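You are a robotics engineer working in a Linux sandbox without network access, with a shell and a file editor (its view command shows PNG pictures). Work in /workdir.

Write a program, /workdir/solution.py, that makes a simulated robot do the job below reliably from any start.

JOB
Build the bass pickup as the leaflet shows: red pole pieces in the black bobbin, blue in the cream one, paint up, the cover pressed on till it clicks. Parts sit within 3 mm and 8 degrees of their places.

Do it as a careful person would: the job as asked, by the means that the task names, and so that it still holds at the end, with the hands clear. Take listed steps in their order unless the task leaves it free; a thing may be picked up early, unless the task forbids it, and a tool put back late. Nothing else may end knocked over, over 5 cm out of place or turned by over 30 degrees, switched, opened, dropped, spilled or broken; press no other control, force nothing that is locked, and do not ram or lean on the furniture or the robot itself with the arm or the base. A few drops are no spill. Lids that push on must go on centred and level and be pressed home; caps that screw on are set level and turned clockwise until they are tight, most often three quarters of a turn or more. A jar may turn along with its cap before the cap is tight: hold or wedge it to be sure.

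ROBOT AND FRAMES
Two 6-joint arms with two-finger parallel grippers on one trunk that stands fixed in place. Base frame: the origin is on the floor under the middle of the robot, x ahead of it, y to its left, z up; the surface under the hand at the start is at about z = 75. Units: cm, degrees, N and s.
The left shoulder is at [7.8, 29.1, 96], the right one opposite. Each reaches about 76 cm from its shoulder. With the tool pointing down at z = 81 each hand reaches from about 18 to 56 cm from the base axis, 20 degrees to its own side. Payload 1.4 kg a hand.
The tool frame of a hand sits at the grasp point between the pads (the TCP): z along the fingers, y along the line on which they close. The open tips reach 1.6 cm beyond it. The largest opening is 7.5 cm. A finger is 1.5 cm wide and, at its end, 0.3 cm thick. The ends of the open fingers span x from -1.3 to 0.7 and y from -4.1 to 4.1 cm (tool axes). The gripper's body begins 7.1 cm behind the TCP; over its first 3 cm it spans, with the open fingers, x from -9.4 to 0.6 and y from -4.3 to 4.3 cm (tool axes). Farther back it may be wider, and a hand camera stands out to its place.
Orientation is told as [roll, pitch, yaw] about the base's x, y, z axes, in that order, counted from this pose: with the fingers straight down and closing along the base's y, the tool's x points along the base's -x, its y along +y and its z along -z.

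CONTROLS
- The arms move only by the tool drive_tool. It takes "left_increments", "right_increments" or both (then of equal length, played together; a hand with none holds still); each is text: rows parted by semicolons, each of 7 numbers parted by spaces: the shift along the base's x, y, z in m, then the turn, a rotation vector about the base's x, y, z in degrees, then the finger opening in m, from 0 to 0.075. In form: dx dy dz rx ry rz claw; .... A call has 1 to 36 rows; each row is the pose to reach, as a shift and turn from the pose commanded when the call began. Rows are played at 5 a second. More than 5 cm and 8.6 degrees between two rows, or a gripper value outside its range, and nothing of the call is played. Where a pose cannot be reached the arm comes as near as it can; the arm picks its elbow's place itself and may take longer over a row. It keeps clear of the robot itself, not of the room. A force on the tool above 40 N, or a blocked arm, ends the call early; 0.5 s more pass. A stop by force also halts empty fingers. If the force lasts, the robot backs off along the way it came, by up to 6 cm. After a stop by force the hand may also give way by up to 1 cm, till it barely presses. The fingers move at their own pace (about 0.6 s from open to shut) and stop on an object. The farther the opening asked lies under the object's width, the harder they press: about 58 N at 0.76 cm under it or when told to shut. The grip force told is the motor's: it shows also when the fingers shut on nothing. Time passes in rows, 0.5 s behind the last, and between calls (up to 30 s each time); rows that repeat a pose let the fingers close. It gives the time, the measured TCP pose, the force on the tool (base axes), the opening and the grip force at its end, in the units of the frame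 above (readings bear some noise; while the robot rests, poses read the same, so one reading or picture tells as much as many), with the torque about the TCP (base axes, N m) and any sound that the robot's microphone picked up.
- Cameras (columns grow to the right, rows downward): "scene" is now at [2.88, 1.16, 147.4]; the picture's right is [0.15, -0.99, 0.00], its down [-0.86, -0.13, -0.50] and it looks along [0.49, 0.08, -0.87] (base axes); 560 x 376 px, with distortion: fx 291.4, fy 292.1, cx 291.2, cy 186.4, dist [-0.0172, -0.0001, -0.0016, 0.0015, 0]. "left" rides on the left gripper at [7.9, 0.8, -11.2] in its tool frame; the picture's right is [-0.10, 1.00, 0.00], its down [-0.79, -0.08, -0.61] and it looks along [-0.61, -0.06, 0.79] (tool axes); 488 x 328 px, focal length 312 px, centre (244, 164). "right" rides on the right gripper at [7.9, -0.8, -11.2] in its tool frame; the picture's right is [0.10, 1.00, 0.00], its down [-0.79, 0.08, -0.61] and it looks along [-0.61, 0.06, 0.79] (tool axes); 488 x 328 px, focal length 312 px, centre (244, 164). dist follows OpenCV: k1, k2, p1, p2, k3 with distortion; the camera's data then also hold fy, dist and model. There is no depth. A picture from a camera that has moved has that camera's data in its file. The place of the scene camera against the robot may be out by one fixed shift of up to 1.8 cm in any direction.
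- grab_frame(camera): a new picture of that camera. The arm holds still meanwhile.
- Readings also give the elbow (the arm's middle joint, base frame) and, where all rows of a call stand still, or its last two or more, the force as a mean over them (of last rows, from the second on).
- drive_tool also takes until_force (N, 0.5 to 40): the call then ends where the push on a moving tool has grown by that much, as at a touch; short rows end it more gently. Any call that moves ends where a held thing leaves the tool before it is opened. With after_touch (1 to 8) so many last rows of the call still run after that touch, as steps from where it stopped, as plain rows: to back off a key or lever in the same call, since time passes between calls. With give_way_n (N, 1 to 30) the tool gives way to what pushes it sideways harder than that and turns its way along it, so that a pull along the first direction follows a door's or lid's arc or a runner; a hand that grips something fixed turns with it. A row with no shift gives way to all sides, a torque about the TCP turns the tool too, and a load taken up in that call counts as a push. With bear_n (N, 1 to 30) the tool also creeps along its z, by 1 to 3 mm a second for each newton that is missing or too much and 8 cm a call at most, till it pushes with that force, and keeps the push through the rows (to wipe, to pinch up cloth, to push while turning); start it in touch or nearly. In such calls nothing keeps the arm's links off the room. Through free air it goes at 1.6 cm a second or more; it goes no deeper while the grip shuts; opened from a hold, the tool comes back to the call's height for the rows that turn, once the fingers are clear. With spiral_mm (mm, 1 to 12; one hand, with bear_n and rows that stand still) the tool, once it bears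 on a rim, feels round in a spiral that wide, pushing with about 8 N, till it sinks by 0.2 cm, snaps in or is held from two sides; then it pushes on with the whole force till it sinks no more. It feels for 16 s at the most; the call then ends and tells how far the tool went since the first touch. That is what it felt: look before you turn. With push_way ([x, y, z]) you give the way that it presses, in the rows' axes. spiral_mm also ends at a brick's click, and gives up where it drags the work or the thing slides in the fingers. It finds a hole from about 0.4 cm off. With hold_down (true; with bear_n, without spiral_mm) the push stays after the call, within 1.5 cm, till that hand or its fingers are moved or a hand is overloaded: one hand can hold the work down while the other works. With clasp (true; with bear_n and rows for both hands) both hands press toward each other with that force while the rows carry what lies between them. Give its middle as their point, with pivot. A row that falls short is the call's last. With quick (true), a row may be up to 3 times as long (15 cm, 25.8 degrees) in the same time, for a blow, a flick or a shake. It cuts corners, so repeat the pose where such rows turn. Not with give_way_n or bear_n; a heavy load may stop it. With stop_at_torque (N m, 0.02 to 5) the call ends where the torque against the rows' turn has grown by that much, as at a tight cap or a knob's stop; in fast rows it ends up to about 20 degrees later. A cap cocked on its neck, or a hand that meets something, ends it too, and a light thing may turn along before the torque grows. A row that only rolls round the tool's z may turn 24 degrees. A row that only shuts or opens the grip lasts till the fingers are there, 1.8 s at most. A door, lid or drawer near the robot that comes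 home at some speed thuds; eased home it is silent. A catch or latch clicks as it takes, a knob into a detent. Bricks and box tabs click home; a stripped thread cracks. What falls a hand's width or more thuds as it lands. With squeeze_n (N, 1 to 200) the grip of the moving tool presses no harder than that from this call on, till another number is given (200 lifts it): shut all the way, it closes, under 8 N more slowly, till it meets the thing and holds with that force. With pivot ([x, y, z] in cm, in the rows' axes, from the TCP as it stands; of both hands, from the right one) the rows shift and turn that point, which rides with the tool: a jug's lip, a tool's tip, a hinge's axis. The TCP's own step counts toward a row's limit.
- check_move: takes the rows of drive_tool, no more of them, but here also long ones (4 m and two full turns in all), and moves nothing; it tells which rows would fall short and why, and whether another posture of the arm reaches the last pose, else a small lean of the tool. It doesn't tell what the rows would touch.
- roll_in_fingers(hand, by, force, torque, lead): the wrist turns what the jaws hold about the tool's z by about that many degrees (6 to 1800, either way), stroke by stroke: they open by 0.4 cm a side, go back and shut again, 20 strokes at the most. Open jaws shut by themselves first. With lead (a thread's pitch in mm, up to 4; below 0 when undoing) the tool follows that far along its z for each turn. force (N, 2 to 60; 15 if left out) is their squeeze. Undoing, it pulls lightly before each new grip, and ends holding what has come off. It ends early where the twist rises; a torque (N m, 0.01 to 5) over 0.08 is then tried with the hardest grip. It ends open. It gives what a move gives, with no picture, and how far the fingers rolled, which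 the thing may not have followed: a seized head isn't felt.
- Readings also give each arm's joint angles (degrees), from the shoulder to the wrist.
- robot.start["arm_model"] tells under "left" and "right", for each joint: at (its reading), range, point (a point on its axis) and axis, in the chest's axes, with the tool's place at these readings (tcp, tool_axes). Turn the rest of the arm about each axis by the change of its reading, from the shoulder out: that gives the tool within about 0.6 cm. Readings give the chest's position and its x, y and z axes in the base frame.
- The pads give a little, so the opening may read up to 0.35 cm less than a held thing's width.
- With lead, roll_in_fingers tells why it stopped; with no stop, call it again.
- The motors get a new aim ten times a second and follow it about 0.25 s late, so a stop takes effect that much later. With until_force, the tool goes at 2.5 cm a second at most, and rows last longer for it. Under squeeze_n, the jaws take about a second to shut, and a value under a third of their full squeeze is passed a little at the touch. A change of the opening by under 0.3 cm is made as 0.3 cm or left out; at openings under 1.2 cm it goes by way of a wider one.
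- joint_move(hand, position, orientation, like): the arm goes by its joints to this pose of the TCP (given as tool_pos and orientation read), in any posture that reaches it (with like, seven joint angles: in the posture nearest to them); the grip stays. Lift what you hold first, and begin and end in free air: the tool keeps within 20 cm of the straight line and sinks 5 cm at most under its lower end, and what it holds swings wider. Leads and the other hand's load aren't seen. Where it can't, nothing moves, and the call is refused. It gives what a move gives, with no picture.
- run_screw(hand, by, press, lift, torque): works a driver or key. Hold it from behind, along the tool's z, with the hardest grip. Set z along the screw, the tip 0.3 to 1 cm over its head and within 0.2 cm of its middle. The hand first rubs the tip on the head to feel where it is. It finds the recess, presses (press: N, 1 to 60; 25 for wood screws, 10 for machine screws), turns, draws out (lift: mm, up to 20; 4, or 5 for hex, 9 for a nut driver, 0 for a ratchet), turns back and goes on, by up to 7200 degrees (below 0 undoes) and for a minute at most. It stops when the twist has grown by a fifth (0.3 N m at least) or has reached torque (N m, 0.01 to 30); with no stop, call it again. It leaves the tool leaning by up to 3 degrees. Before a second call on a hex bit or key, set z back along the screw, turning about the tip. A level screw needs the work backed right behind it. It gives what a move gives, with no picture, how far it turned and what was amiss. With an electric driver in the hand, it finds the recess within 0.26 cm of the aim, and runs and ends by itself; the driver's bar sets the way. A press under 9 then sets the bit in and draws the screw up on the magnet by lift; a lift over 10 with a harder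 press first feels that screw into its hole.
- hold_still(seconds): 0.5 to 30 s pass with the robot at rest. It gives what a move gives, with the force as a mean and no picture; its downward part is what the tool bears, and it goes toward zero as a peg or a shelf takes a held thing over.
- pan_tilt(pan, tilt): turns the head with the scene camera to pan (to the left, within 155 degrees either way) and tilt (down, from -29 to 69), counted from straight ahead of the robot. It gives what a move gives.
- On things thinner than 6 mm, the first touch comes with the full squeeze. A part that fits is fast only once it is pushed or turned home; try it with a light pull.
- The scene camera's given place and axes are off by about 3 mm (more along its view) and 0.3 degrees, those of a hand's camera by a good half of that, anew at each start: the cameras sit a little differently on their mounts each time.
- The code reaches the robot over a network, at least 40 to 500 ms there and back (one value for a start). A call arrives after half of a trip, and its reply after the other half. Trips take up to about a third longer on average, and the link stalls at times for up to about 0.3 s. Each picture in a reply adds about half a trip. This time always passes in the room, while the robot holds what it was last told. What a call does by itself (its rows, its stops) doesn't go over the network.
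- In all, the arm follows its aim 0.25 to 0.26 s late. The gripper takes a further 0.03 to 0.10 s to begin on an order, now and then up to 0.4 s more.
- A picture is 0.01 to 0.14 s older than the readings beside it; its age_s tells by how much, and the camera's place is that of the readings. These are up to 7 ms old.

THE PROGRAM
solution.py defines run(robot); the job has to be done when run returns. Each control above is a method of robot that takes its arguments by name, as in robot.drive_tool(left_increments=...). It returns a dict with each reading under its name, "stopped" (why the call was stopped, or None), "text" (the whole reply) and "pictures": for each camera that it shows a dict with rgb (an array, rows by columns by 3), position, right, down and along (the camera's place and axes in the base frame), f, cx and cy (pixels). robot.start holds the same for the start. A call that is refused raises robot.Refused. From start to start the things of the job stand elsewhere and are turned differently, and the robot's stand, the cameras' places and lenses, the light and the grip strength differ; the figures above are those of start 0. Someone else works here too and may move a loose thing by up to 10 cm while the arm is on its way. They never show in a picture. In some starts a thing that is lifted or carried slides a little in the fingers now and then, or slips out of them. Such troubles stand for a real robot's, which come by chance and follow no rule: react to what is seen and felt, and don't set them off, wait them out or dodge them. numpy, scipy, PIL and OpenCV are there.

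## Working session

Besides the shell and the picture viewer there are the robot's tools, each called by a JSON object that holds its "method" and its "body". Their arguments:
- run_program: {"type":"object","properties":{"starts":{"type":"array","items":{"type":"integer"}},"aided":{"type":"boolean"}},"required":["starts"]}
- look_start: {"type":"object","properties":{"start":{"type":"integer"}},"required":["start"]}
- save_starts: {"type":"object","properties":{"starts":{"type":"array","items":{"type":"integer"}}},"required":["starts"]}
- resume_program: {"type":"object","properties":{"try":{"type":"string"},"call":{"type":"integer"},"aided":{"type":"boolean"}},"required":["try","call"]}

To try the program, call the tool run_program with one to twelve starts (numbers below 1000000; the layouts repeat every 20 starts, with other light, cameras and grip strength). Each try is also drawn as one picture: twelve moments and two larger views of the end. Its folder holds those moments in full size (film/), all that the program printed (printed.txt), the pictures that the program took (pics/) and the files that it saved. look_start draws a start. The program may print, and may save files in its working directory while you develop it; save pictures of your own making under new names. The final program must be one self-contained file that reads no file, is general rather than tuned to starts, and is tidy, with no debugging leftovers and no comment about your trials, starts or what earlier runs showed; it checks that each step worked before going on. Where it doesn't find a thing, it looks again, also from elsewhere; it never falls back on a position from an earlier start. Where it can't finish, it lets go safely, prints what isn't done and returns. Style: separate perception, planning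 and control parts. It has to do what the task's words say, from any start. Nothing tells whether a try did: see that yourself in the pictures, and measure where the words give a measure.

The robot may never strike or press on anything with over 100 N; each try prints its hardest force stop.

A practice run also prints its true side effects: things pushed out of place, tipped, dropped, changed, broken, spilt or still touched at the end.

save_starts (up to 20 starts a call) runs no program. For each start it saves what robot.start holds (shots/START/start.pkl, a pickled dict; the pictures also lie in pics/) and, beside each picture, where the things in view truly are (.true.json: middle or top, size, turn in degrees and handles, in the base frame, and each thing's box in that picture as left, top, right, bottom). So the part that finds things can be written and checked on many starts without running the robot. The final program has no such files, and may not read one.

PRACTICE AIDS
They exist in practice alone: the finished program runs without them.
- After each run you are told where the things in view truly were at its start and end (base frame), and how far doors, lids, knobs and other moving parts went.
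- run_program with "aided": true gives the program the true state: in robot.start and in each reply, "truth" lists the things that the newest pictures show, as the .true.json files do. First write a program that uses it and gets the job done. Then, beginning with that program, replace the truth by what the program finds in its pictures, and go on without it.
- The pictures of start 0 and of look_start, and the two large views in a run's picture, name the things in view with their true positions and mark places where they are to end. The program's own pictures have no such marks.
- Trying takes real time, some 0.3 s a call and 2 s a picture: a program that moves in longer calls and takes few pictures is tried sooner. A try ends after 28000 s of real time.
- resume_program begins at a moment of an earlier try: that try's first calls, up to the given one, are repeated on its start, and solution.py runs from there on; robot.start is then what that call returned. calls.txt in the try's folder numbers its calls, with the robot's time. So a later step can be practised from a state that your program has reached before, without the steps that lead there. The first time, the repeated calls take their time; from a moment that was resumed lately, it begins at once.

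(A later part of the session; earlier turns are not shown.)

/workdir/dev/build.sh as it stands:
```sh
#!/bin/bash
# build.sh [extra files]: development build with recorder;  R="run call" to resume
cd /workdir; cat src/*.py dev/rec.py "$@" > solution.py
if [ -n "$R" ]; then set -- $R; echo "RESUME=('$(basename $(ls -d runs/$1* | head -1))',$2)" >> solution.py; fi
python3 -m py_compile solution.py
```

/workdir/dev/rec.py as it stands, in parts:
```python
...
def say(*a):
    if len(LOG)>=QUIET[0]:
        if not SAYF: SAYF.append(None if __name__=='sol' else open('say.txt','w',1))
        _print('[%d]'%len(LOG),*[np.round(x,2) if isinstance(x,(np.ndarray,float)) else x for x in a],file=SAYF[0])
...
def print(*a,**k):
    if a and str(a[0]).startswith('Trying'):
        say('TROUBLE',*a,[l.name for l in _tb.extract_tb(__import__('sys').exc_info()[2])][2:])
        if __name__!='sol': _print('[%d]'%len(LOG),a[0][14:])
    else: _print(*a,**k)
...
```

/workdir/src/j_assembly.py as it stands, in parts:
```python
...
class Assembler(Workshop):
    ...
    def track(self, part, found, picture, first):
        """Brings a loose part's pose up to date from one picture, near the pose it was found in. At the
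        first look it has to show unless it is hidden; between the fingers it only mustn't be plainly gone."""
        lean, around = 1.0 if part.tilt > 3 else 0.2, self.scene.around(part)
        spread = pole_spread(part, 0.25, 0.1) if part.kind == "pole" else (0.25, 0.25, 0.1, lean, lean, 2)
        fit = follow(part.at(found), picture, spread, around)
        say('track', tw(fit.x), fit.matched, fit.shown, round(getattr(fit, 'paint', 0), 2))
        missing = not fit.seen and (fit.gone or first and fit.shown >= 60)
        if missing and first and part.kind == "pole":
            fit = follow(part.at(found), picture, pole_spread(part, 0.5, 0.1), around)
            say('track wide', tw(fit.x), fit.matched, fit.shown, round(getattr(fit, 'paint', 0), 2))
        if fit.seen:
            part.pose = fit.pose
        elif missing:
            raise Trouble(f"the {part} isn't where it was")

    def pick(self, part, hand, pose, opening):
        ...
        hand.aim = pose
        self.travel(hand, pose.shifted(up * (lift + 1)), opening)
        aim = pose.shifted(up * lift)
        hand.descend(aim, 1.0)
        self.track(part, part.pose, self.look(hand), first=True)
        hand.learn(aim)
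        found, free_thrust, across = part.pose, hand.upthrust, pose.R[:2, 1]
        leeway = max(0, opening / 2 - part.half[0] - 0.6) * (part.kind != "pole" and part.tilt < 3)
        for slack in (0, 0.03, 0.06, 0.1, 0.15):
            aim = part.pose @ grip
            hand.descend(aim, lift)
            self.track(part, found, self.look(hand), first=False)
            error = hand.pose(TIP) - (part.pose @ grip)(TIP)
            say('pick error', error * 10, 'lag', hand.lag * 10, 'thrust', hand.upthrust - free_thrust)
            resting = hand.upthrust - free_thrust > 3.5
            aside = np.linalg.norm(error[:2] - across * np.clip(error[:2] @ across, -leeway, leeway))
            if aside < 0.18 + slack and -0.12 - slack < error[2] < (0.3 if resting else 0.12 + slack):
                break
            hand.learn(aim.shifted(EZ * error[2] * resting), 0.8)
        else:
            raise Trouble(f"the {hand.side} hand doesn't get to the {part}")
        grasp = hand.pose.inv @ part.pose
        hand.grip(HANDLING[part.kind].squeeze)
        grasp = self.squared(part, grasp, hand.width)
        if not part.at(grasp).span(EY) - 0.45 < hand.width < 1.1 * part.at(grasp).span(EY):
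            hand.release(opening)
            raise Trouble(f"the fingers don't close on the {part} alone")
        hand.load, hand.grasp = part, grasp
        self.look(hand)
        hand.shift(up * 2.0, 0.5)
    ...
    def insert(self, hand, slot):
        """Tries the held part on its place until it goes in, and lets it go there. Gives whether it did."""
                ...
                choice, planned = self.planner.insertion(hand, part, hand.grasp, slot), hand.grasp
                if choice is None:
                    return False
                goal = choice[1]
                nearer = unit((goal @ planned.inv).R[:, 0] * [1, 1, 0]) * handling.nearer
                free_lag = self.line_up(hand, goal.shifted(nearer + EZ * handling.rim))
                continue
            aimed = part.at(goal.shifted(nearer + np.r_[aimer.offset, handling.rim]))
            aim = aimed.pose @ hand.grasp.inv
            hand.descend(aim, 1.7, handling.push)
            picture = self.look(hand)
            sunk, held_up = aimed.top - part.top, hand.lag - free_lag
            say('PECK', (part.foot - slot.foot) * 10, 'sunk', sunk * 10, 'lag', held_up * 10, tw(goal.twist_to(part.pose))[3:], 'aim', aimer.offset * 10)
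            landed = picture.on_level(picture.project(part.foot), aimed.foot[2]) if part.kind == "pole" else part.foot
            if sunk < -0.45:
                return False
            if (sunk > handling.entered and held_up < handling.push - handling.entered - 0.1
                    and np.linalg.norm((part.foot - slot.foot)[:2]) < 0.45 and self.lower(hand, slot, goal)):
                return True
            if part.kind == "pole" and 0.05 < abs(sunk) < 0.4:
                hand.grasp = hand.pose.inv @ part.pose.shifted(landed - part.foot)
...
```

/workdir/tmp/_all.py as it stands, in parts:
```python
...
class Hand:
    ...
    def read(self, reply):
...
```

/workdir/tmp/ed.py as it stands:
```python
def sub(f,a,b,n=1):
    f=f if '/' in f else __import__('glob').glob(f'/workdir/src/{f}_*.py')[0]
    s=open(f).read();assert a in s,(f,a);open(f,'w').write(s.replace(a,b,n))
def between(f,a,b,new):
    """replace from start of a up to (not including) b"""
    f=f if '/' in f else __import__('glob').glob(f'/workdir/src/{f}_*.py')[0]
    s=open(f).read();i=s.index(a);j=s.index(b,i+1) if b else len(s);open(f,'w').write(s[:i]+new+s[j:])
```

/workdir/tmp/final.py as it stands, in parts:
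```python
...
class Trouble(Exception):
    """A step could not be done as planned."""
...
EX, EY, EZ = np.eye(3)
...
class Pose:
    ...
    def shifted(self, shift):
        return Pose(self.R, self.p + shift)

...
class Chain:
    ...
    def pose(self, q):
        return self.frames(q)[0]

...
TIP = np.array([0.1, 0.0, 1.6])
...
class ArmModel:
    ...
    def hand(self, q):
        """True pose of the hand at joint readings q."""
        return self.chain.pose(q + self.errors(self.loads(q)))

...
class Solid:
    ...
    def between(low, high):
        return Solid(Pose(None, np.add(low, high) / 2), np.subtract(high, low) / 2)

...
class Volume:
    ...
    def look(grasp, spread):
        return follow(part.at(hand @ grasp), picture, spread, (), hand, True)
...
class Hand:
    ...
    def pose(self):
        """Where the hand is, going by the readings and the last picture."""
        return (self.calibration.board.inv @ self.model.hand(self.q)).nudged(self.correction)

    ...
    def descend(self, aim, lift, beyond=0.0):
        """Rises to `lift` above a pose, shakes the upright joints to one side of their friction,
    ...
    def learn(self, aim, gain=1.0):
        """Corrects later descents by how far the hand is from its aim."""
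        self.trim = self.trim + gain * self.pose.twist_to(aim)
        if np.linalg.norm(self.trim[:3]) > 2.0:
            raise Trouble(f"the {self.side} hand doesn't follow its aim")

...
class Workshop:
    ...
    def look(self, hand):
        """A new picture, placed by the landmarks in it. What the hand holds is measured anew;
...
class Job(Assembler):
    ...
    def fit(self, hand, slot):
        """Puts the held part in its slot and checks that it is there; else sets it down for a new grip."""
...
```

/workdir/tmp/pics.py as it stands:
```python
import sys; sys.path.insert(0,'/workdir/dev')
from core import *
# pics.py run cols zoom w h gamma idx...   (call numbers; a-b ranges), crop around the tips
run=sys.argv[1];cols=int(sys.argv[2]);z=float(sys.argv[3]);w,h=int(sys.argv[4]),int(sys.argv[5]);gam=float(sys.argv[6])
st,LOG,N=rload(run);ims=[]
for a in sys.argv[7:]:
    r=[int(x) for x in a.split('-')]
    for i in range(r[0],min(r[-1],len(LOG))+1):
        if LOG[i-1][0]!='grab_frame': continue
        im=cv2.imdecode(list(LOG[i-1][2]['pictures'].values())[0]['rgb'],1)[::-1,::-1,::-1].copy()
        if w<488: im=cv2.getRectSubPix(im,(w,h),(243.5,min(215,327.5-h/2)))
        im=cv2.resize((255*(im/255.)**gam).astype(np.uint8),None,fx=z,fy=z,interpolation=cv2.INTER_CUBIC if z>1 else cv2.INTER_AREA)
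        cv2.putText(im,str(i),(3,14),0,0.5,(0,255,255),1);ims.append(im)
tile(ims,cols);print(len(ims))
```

View /workdir/tmp/a.png

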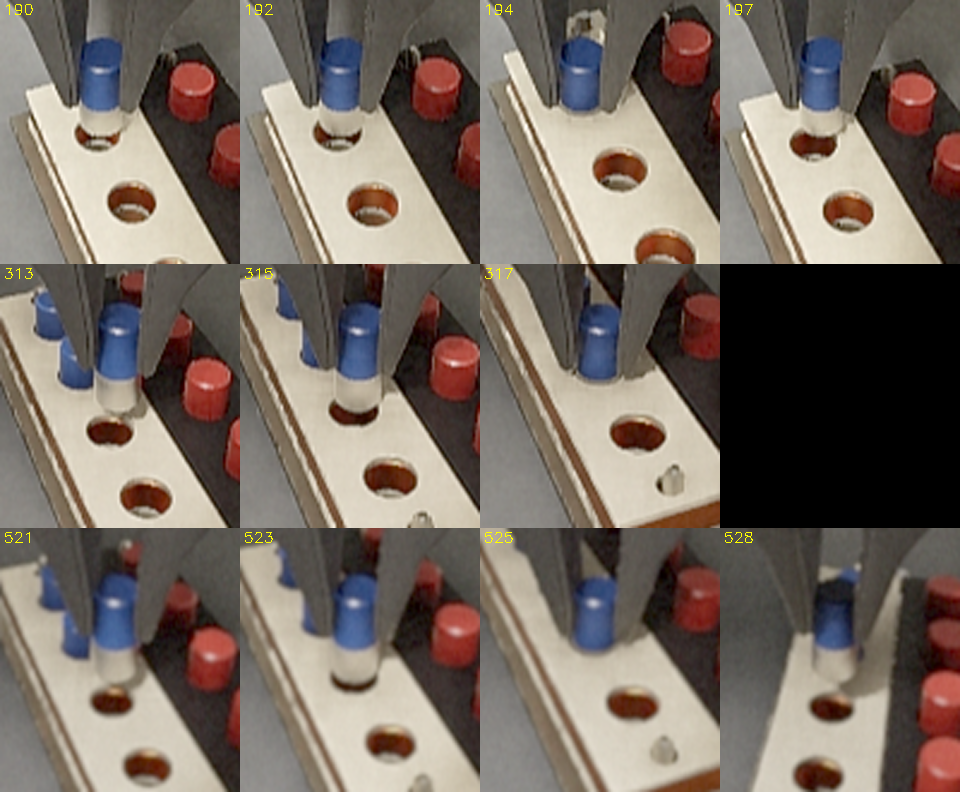

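```bash
cd /workdir; sed -n 280,330p src/f_finding.py; grep -n "def pole_edges" -A28 src/b_shapes.py; grep -n "def paint_match\|def painted\|def paint" -A26 src/f_finding.py | head -60
```

```text
            return part
        scores[:, max(0, j - 4):j + 5, max(0, i - 4):i + 5] = 0
    return None


def paint_score(part, picture, around):
    """How well the paint around a pole piece agrees with its pose: 1 at best, about 0 if it is too
    dark or hidden to tell, less if the pole isn't there."""
    eye, middle = picture.camera.p, part.pose((0, 0, -PAINT_LONG / 2))
    distance = picture.camera.inv(middle)[2]
    steps = np.linspace(-1, 1, 25) * picture.focal / max(distance, 2)
    pixels = np.stack(np.meshgrid(steps, steps), -1).reshape(-1, 2) + picture.project(middle)
    rays = picture.rays(pixels)
    expected, along = meets_paint(part.pose, eye, rays)
    points = eye + rays * np.where(expected, along, distance)[:, None]
    shown = picture.shows(pixels) & in_sight(points, eye, around, 0.03)
    paint = sample(picture.paint(part.colour, wary=False), pixels)
    lit = np.clip((sample(picture.image.smooth(), pixels).mean(1) - 15) / 25, 0, 1)
    faced = min(1, 2.2 * (1 - unit(middle - eye) @ part.pose.R[:, 2]))  # seen from the bare end, paint looks grey
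    bare = (1 - paint) * lit * faced
    return (np.where(expected, paint - 0.5 * bare, -0.7 * paint) @ shown) / ((expected & shown).sum() + 10)


def follow(part, picture, spread, around=(), frame=Pose(), held=False):
    """Looks in one picture for a part that may have moved by about `spread` along a frame's axes.
    The fit has the part's pose, a score to compare fits by, whether the part was seen, and whether
    it is plainly gone."""
    local, eye = frame.inv @ part.pose, picture.camera.inv @ frame
    edges = part.edges(eye @ local)
    edges = edges[in_sight(part.pose(edges.points), picture.camera.p, around)]
    if held and part.kind == "pole":
        edges = edges[edges.points[:, 2] > -PAINT_LONG - 0.01]  # bare metal mirrors what is near it
    view = picture, edges, lambda x: eye @ local.nudged(x)
    information = information_of(spread)
    fits = [fit_edges([view], information, (3, 2, 2), guess)
            for guess in [np.zeros(6)] + search_edges([view], information, 4)]
    for fit in fits:
        fit.pose = frame @ local.nudged(fit.x)
        fit.score = fit.matched - 0.35 * fit.shown - 0.5 * fit.x @ information @ fit.x
        fit.seen, fit.gone = fit.share > 0.5 and fit.matched > 40, fit.share < 0.3 and fit.shown > 100
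        if part.kind == "pole":
            paint = paint_score(part.at(fit.pose), picture, around)
            fit.paint = paint  # DEV
            fit.score += 30 * paint
            outlined = fit.share > (0.55 if paint > -0.15 else 0.75) and fit.matched > (15 if paint > -0.15 else 35)
            fit.seen = outlined or paint > (-0.25 if held else 0.1)
            fit.gone = not outlined and paint < -0.4
    return max(fits, key=lambda fit: fit.score)


def follow_held(part, picture, hand):
103:def pole_edges(eye):
104-    """The outline of a pole piece, and the end of its paint, as seen from a point in its own frame."""
105-    bearing = np.arctan2(eye[1], eye[0])
106-    half = np.arccos(min(1.0, POLE_RADIUS / max(np.hypot(*eye[:2]), 1e-6)))
107-    edges = 0
108-    for depth, bevel, behind, count in ((0.025, 0.05, eye[2] > 0, 40), (PAINT_LONG, 0, False, 56),
109-                                        (POLE_LONG - 0.025, 0.05, eye[2] < -POLE_LONG, 20)):
110-        rim = circle((0, 0, -depth), POLE_RADIUS - bevel, count)
111-        edges += rim[rim.points[:, :2] @ unit(eye[:2]) * (-1 if behind else 1) > 0.1]
112-    for angle in (bearing - half, bearing + half):
113-        top = POLE_RADIUS * np.array([np.cos(angle), np.sin(angle), 0])
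114-        edges += line(top - 0.1 * EZ, top - PAINT_LONG * EZ, 0.1)
115-        edges += line(top - PAINT_LONG * EZ, top - (POLE_LONG - 0.1) * EZ, 0.2)
116-    return edges
117-
118-
119-PLATE_EDGES, BOBBIN_EDGES, COVER_EDGES = plate_edges(), bobbin_edges(), cover_edges()
120-BOARD_EDGES = board_edges() + PLATE_EDGES
121-
122-# One finger in the tool frame, with y counted outward from its gripping face.
123-TIP = np.array([0.1, 0.0, 1.6])
124-TIP_REACH = (0.58, 0.88)  # from TIP to the pad's corners toward the camera and away from it
125-FINGER = dict(near=(0.62, 0.0, 1.6), near_out=(0.62, 0.26, 1.6), far=(-0.45, 0.0, 1.6),
126-              knee=(0.62, 0.74, -1.07), shoulder=(0.62, 2.09, -4.3), heel=(-4.9, 0.18, -3.5),
127-              root=(0.62, 2.7, -5.4), root_top=(0.62, 2.7, -7.1), back=(-8.5, 0.3, -7.1))
128-CAMERA_AT = {"left": (7.88, 0.77, -11.24), "right": (7.88, -0.77, -11.24)}
129-
130-
131-def finger_points(names, sign, opening):
36:    def paint(self, pictures, colour):
37-        """The share of the pictures that show paint around each grid point."""
38-        share = sum(self.cast(p, p.paint(colour)) for p in pictures) / (self.views(pictures) + 0.5)
39-        return ndimage.uniform_filter(share, 3) * self.open
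40-
41-    def edges(self, pictures):
42-        """Evidence for a level edge of each direction through each grid point, with a margin around the grid."""
43-        layers, rows, cols = self.SHAPE
44-        padded = np.zeros((DIRECTIONS, layers, rows + 2 * self.MARGIN, cols + 2 * self.MARGIN), np.uint8)
45-        total = padded[..., self.MARGIN:-self.MARGIN, self.MARGIN:-self.MARGIN]
46-        for picture in pictures:
47-            pixels, tangents = picture.edge_points()
48-            along = picture.on_level(pixels + tangents, 0) - picture.on_level(pixels, 0)
49-            bins = np.arctan2(along[:, 1], along[:, 0]) / np.pi * DIRECTIONS
50-            for k in range(layers):
51-                points = picture.on_level(pixels, self.point((k, 0, 0))[2])
52-                i, j, _ = np.round((points - self.LOW) / self.STEP).astype(int).T
53-                inside = (i >= 0) & (i < cols) & (j >= 0) & (j < rows)
54-                marks = np.zeros((DIRECTIONS, rows, cols), np.uint8)
55-                for rounded in (np.floor, np.ceil):
56-                    marks[rounded(bins[inside]).astype(int) % DIRECTIONS, j[inside], i[inside]] = 1
57-                total[:, k] += marks + cv2.dilate(marks.reshape(-1, cols), np.ones((3, 3))).reshape(marks.shape)
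58-        weight = self.open * (40 / (ndimage.maximum_filter(self.views(pictures), (1, 3, 3)) + 1.5))
59-        for direction in total:
60-            direction[:] = np.minimum(direction * weight, 255)
61-        return padded
62-
--
181:def paint_patches(point, colour, pictures):
182-    """For each picture that shows a pole's worth of paint near a point: the picture, the pixels
183-    around the point, and how clearly each shows paint."""
184-    for picture in pictures:
185-        radius = 1.05 * picture.focal / np.linalg.norm(point - picture.camera.p)
186-        steps = np.linspace(-radius, radius, 25)
187-        disc = np.stack(np.meshgrid(steps, steps), -1).reshape(-1, 2)
188-        disc = disc[np.hypot(*disc.T) <= radius] + picture.project(point)
189-        paint = sample(picture.paint(colour), disc)
190-        if picture.shows(disc).mean() > 0.85 and 0.1 < paint.mean() < 0.7:
191-            yield picture, disc, paint
192-
193-
194:def paint_middle(point, colour, pictures):
195-    """The middle of the patch of paint that several pictures show near a point."""
196-    for _ in range(3):
197-        normal, right = 0.02 * np.eye(3), 0.02 * point
198-        for picture, disc, paint in paint_patches(point, colour, pictures):
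199-            ray = unit(picture.rays(paint @ disc / paint.sum()))
200-            across = np.eye(3) - np.outer(ray, ray)
201-            normal, right = normal + across, right + across @ picture.camera.p
202-        point = np.linalg.solve(normal, right)
203-    return point
204-
205-
206-def meets_paint(pose, eye, rays):
207-    """Which rays from the eye meet a pole piece at this pose on its paint, and how far along."""
208-    eye, rays = pose.inv(eye), rays @ pose.R + 1e-9
209-    square, middle = (rays[:, :2] ** 2).sum(1), -rays[:, :2] @ eye[:2]
210-    chord = np.sqrt(np.maximum(middle ** 2 - square * (eye[:2] @ eye[:2] - POLE_RADIUS ** 2), 0))
211-    ends = np.sort((np.array([[0], [-POLE_LONG]]) - eye[2]) / rays[:, 2], 0)
212-    enter, leave = np.maximum((middle - chord) / square, ends[0]), np.minimum((middle + chord) / square, ends[1])
```

```bash
cd /workdir; python3 - <<'E'
import glob,re,numpy as np
ok=[];no=[]
for f in sorted(glob.glob('runs/03[1-9]_*/say.txt')):
    L=open(f).read().split('\n');kind=''
    for i,l in enumerate(L):
        if 'PLAN' in l: kind=l.split()[3]
        m=re.search(r'PECK \[(.*?)\] sunk (\S+) lag (\S+)',l)
        if m and kind=='pole':
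            c=l.split()[0];pre=[x for x in L[max(0,i-3):i] if x.startswith(c) and ('SLID' in x or 'SWUNG' in x)]
            (no if 'ray' in L[i+1] else ok).append(float(m[3]))
            if pre or ('ray' in L[i+1] and float(m[3])<3): print(f.split('/')[1],c,'sunk',m[2],'lag',m[3],'MISS' if 'ray' in L[i+1] else 'in  ',[re.sub(' +',' ',x.split(']')[1])[-44:] for x in pre])
print(len(ok),np.percentile(ok,[5,25,50,75,95]),len(no),np.percentile(no,[5,25,50,75,95]))
E
```

```text
031_start0 [128] sunk 5.97 lag -0.3 in   [' grasp SLID [ 0.9 -0.4 -0.9 0.3 3. -0. ']
031_start4 [227] sunk 4.45 lag -0.05 in   [' grasp SLID [ 0.9 0.3 -2.1 -0.3 7.6 0.1']
031_start56 [110] sunk 7.85 lag 0.38 in   [' grasp SLID [-2.3 -0.1 3.3 0. 5.3 -0. ']
031_start7 [136] sunk 0.88 lag 4.11 MISS [' grasp SLID [ 2.4 0.2 -0. -0.1 7.8 0. ']
031_start7 [150] sunk -6.32 lag 5.34 in   [' grasp SLID [-2.9 -0.3 -5.5 0.1 0.8 -0.1']
032_start101 [104] sunk 9.4 lag 3.2 in   [' grasp SLID [ 1. -0.2 4.2 0.1 5. -0.2']
032_start101 [123] sunk 10.4 lag 0.55 in   [' grasp SLID [ 0.6 -0.3 4.6 0.1 5.9 -0.3']
032_start108 [133] sunk 6.18 lag -1.14 in   [' grasp SLID [ 1. -0.1 -2.2 0. 4.8 -0. ']
032_start113 [280] sunk 7.43 lag 0.69 in   [' grasp SLID [ 0.4 -0. 1.6 -0.1 -7.6 -0. ']
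032_start117 [146] sunk 5.48 lag -1.23 in   [' grasp SLID [ 1.1 0.1 -2.8 -0. 5.2 0. ']
033_start135 [192] sunk 6.59 lag -1.14 in   [' grasp SLID [ 1.9 -0.2 -2.5 0.1 0.9 -0.1']
033_start135 [246] sunk 4.96 lag 0.41 in   [' grasp SLID [ 3.2 0.2 -3.2 -0.2 2. 0.3']
033_start155 [118] sunk 4.31 lag 1.47 MISS []
033_start155 [230] sunk 8.56 lag 0.37 in   [' grasp SLID [ 1.3 -0.1 1.7 -0.1 8.4 0.3']
033_start155 [341] sunk 1.04 lag 5.39 MISS [' grasp SLID [-2.6 -0.1 3.6 0. 11.4 -0. ']
033_start155 [459] sunk 4.99 lag -0.6 in   [' grasp SLID [ 1.8 0. -3. -0. 3. 0.1']
033_start155 [525] sunk 4.8 lag -0.36 MISS [' grasp SLID [ 2.9 0.1 -3.5 -0.1 4.4 0.1']
033_start156 [216] sunk 9.03 lag 1.19 in   [' grasp SLID [ 0.6 -0.2 4. 0.1 6.4 -0.2']
034_start175 [182] sunk 10.04 lag 0.84 in   [' grasp SLID [ 1.4 0. 3.9 -0. 1.8 0. ']
034_start177 [143] sunk 4.81 lag -0.03 in   [' grasp SLID [ 1.9 -0.1 -3.8 0. 5. -0.1']
034_start178 [189] sunk 7.83 lag 1.63 in   [' grasp SLID [ 3.8 0.2 -0.6 -0. 0.1 0.1']
034_start178 [232] sunk 6.32 lag -0.68 in   [' grasp SLID [ 0.3 -0.1 -0.9 0. 5. -0. ']
037_start200 [194] sunk 4.16 lag -0.67 MISS [' grasp SLID [ 1.9 -0.1 -3. 0.1 5.7 -0.1']
037_start201 [317] sunk 3.77 lag -0.18 MISS [' grasp SLID [ 2.3 -0.2 -3.6 0.1 7.2 -0.1']
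037_start204 [357] sunk 4.11 lag -0.55 in   [' grasp SLID [ 1.2 0.1 -2.9 -0.1 9.3 0. ']
037_start207 [155] sunk 7.13 lag 0.05 in   [' grasp SLID [ 1.4 -0.3 0.3 0.2 3.9 -0.1']
037_start209 [207] sunk 3.82 lag 0.48 in   [' grasp SLID [ 1.1 0.2 -2.1 -0.2 8.3 0.1']
037_start215 [119] sunk 10.16 lag 1.08 in   [' grasp SLID [ 1.6 0.1 4. 0. 1.4 -0. ']
037_start215 [376] sunk 10.9 lag -1.51 MISS [' grasp SLID [ -1.2 0.2 2.7 -0.1 -12.4 0.1']
415 [-1.102 -0.43   0.07   0.605  1.457] 168 [3.9235 4.7    5.35   5.8525 6.9485]
```

```bash
cd /workdir; python3 - <<'E'
import sys; sys.path.insert(0,'tmp')
from ed import *
sub('j','''            aim = aimed.pose @ hand.grasp.inv
            hand.descend(aim, 1.7, handling.push)
            picture = self.look(hand)
            sunk, held_up = aimed.top - part.top, hand.lag - free_lag
''','''            aim, grasp = aimed.pose @ hand.grasp.inv, hand.grasp
            hand.descend(aim, 1.7, handling.push)
            picture, held_up = self.look(hand), hand.lag - free_lag
            if part.kind == "pole" and held_up < 0.2 and part.tilt < 20:
                hand.grasp, part.pose = grasp, hand.pose @ grasp  # unpushed, it can't have slid
            sunk = aimed.top - part.top
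''')
between('j','        for slack in (0, 0.03, 0.06, 0.1, 0.15):','        else:\n            raise Trouble(f"the {hand.side} hand doesn\'t get','''        for slack in (0, 0.03, 0.06, 0.1, 0.15):
            hand.descend(found @ grip, lift)
            self.track(part, found, self.look(hand), first=False)
            wanted = part.pose @ grip
            error = hand.pose(TIP) - wanted(TIP)
            say('pick error', error * 10, 'lag', hand.lag * 10, 'thrust', hand.upthrust - free_thrust)
            resting = hand.upthrust - free_thrust > 3.5
            aside = np.linalg.norm(error[:2] - across * np.clip(error[:2] @ across, -leeway, leeway))
            if aside < 0.18 + slack and -0.12 - slack < error[2] < (0.3 if resting else 0.12 + slack):
                break
            hand.learn(wanted.shifted(EZ * error[2] * resting), 0.5 if slack else 0.85)
''')
E
sed -n 45,78p src/j_assembly.py; dev/build.sh; python3 dev/final.py tmp/final.py
```

```text
    def pick(self, part, hand, pose, opening):
        """Grips a loose part with the hand at a pose, and lifts it."""
        grip, up = part.pose.inv @ pose, upward(pose)
        lowest = pose(hand_points(opening))[:, 2].min()
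        lift = next((h for h in (1.2, 1.6, 2.0, 2.5) if lowest + h * up[2] > part.top + 0.65
                     and self.scene.clearance([pose.shifted(up * h)], opening) > 0.7), 3.0)
        hand.aim = pose
        self.travel(hand, pose.shifted(up * (lift + 1)), opening)
        aim = pose.shifted(up * lift)
        hand.descend(aim, 1.0)
        self.track(part, part.pose, self.look(hand), first=True)
        hand.learn(aim)
        found, free_thrust, across = part.pose, hand.upthrust, pose.R[:2, 1]
        leeway = max(0, opening / 2 - part.half[0] - 0.6) * (part.kind != "pole" and part.tilt < 3)
        for slack in (0, 0.03, 0.06, 0.1, 0.15):
            hand.descend(found @ grip, lift)
            self.track(part, found, self.look(hand), first=False)
            wanted = part.pose @ grip
            error = hand.pose(TIP) - wanted(TIP)
            say('pick error', error * 10, 'lag', hand.lag * 10, 'thrust', hand.upthrust - free_thrust)
            resting = hand.upthrust - free_thrust > 3.5
            aside = np.linalg.norm(error[:2] - across * np.clip(error[:2] @ across, -leeway, leeway))
            if aside < 0.18 + slack and -0.12 - slack < error[2] < (0.3 if resting else 0.12 + slack):
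                break
            hand.learn(wanted.shifted(EZ * error[2] * resting), 0.5 if slack else 0.85)
        else:
            raise Trouble(f"the {hand.side} hand doesn't get to the {part}")
        grasp = hand.pose.inv @ part.pose
        hand.grip(HANDLING[part.kind].squeeze)
        grasp = self.squared(part, grasp, hand.width)
        if not part.at(grasp).span(EY) - 0.45 < hand.width < 1.1 * part.at(grasp).span(EY):
            hand.release(opening)
            raise Trouble(f"the fingers don't close on the {part} alone")
        hand.load, hand.grasp = part, grasp
unused ['run']
attrs never read set()
leftovers ['extra'] 2477 lines
```

```bash
cd /workdir; awk -F'[][]' '$2>=215 && $2<=250' runs/037_start204/say.txt | grep -v "in place" | cut -c1-150; echo; awk -F'[][]' '$2>=80 && $2<=95' runs/037_start201/say.txt | cut -c1-150; echo; awk -F'[][]' '$2>=40 && $2<=56' runs/037_start207/say.txt | cut -c1-150; python3 tmp/pics.py 037_start204 4 1.6 160 140 0.7 224-240
```

```text
[215] trial [ 0.  -0.9  2.9  0.3 -0.2  0. ] lag 2.43
[217] PECK [ 0.42  0.44 10.28] sunk 1.71 lag 4.46 [-0.1 -0.1  0.1] aim [0. 0.]
[217]    ray [-0.14  1.73]
[219] PECK [ 0.27 -0.45  5.  ] sunk 6.98 lag 0.02 [-0.2  0.   0. ] aim [-0.08 -0.01]
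[219] lowered 0.3 [ 0.3 -0.4  5.  -0.2  0.   0. ] 2.45 []
[222] PLAN red pole [-6.39 -0.51  0.47] right 55.71 yaw -34 pitch -1 roll 0 2.3
[226] track [-0.5  2.9 -0.2 -0.  -0.  -6.3] 31 79 -0.24
[226] track wide [16.8  4.5  0.1  0.   0.  -2.6] 24 41 -0.04
[228] track [ -1.6  -1.9  -0.2   0.    0.  -14.9] 39 80 0.0
[228] pick error [-1.59 -0.67  1.82] lag 2.88 thrust 3.1
[230] track [ -3.6   0.7  -0.   -0.   -0.  -10.7] 36 80 0.0
[230] pick error [-1.84  0.8   2.11] lag 3.94 thrust 8.0
[232] TROUBLE Trying again: the fingers don't close on the red pole alone. ['fetch', 'pick']
[239] inspected red pole [-9.77 -5.82  0.47] [-5.09 -5.81 -0.01] 90 [ 0.83 -0.56 -0.  ] 0.8
[239] PLAN red pole [-9.77 -5.82  0.47] right 55.14 yaw -34 pitch -1 roll 0 2.3
[242] track [ 0.5  0.2 -0.   0.   0.   0.8] 73 76 0.73
[244] track [-0.5 -0.1  0.5  0.   0.  -1.4] 64 76 0.74
[244] pick error [ 1.18 -0.88 -0.18] lag 1.11 thrust -0.5
[246] grasp  [-0.8 -0.  -0.1 -0.   0.  -0. ] 21 22 0.1 15 16 [-0.5  0.  -0.5 -0.   0.6 -0.1]
[249] set down [-7.34 -4.01  0.47] 90 pitch -90.99

[81] in place black bobbin [-0.1  0.   0.1 -0.2  0.2  0.2] 186 228 0
[81] PLAN cream bobbin [ 0.84 16.51  0.6 ] left 17.83 yaw -90 pitch -30 roll 0 4.6
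[84] track [-0.4  0.3 -0.2 -0.  -0.  -0.5] 9 234 0
[84] TROUBLE Trying again: the cream bobbin isn't where it was. ['fetch', 'pick', 'track']
[91] inspected cream bobbin [ 6.55 13.42  0.6 ] [ 5.71 -3.1  -0.  ] 0 [0. 0. 1.] 0.85
[91] PLAN cream bobbin [ 6.55 13.42  0.6 ] left 21.86 yaw -85 pitch -30 roll 0 4.6
[94] track [-0.5  1.2  0.9 -0.  -0.  -0.1] 216 234 0

[42] found black cover [  4.04 -16.52   1.05] 0 0.85
[42] found cream bobbin [ 4.44 22.24  0.6 ] 0 0.91
[42] found black bobbin [-5.67 35.13 -0.4 ] 0 0.71
[42] found red pole [13.6  21.06  0.05] 0 0.92
[42] found red pole [12.99 17.75  0.05] 0 0.91
[42] found red pole [-0.86 26.74  0.05] 0 0.88
[42] found red pole [-9.57 12.88  1.05] 0 0.85
[42] found blue pole [-11.09  -5.8    0.05] 0 0.91
[42] found blue pole [ -4.38 -25.42   1.05] 0 0.88
[42] found blue pole [-11.17 -12.68   0.05] 0 0.85
[42] found blue pole [-11.3  -22.74   0.05] 0 0.84
[42] PLAN black bobbin [-5.67 35.13 -0.4 ] left 2.52 yaw -2 pitch 0 roll 0 4.6
[46] track [ 7.5 -6.5  1.1 -0.  -0.  -0.6] 25 171 0
[46] TROUBLE Trying again: the black bobbin isn't where it was. ['fetch', 'pick', 'track']
[53] LOOK 0 0 [ 0. -0.  0.  0. -0.  0.]
[53] inspected black bobbin [ 2.47 34.21 -0.4 ] [ 8.14 -0.92 -0.  ] 0 [-0.  0.  1.] 0.64
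[53] PLAN black bobbin [ 2.47 34.21 -0.4 ] left 1.74 yaw -2 pitch 0 roll 0 4.6
[56] track [-0.2  0.2 -0.2  0.  -0.   0.3] 174 217 0
6
```

View /workdir/tmp/a.png

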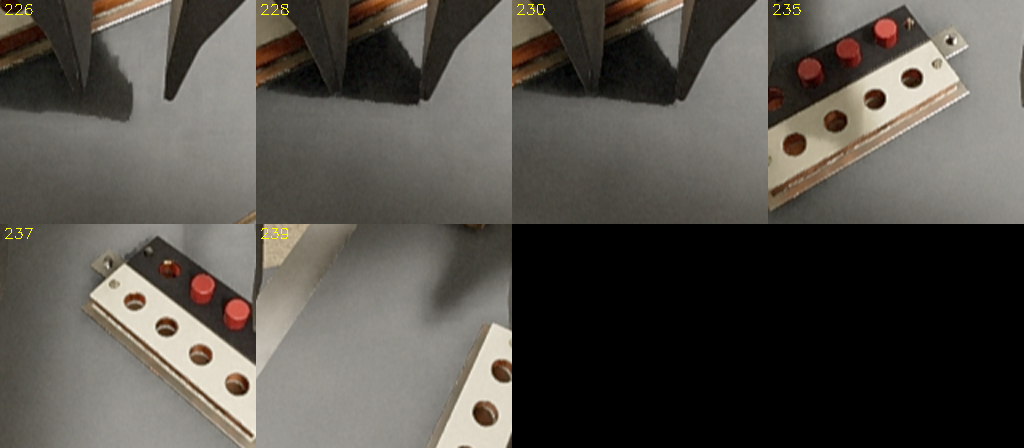

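```bash
cd /workdir; python3 - <<'E'
import sys; sys.path.insert(0,'tmp')
from ed import *
sub('j','''        if fit.seen:
            part.pose = fit.pose
        elif missing:
            raise Trouble(f"the {part} isn't where it was")
''','''            missing = not fit.seen or fit.shown < 60
        if missing:
            raise Trouble(f"the {part} isn't where it was")
        if fit.seen:
            part.pose = fit.pose
''')
E
sed -n 29,45p src/j_assembly.py; dev/build.sh; python3 dev/final.py tmp/final.py; cp -r src bak/src_c10b
```

```text
    def track(self, part, found, picture, first):
        """Brings a loose part's pose up to date from one picture, near the pose it was found in. At the
        first look it has to show unless it is hidden; between the fingers it only mustn't be plainly gone."""
        lean, around = 1.0 if part.tilt > 3 else 0.2, self.scene.around(part)
        spread = pole_spread(part, 0.25, 0.1) if part.kind == "pole" else (0.25, 0.25, 0.1, lean, lean, 2)
        fit = follow(part.at(found), picture, spread, around)
        say('track', tw(fit.x), fit.matched, fit.shown, round(getattr(fit, 'paint', 0), 2))
        missing = not fit.seen and (fit.gone or first and fit.shown >= 60)
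        if missing and first and part.kind == "pole":
            fit = follow(part.at(found), picture, pole_spread(part, 0.5, 0.1), around)
            say('track wide', tw(fit.x), fit.matched, fit.shown, round(getattr(fit, 'paint', 0), 2))
            missing = not fit.seen or fit.shown < 60
        if missing:
            raise Trouble(f"the {part} isn't where it was")
        if fit.seen:
            part.pose = fit.pose

unused ['run']
attrs never read set()
leftovers ['extra'] 2478 lines
```

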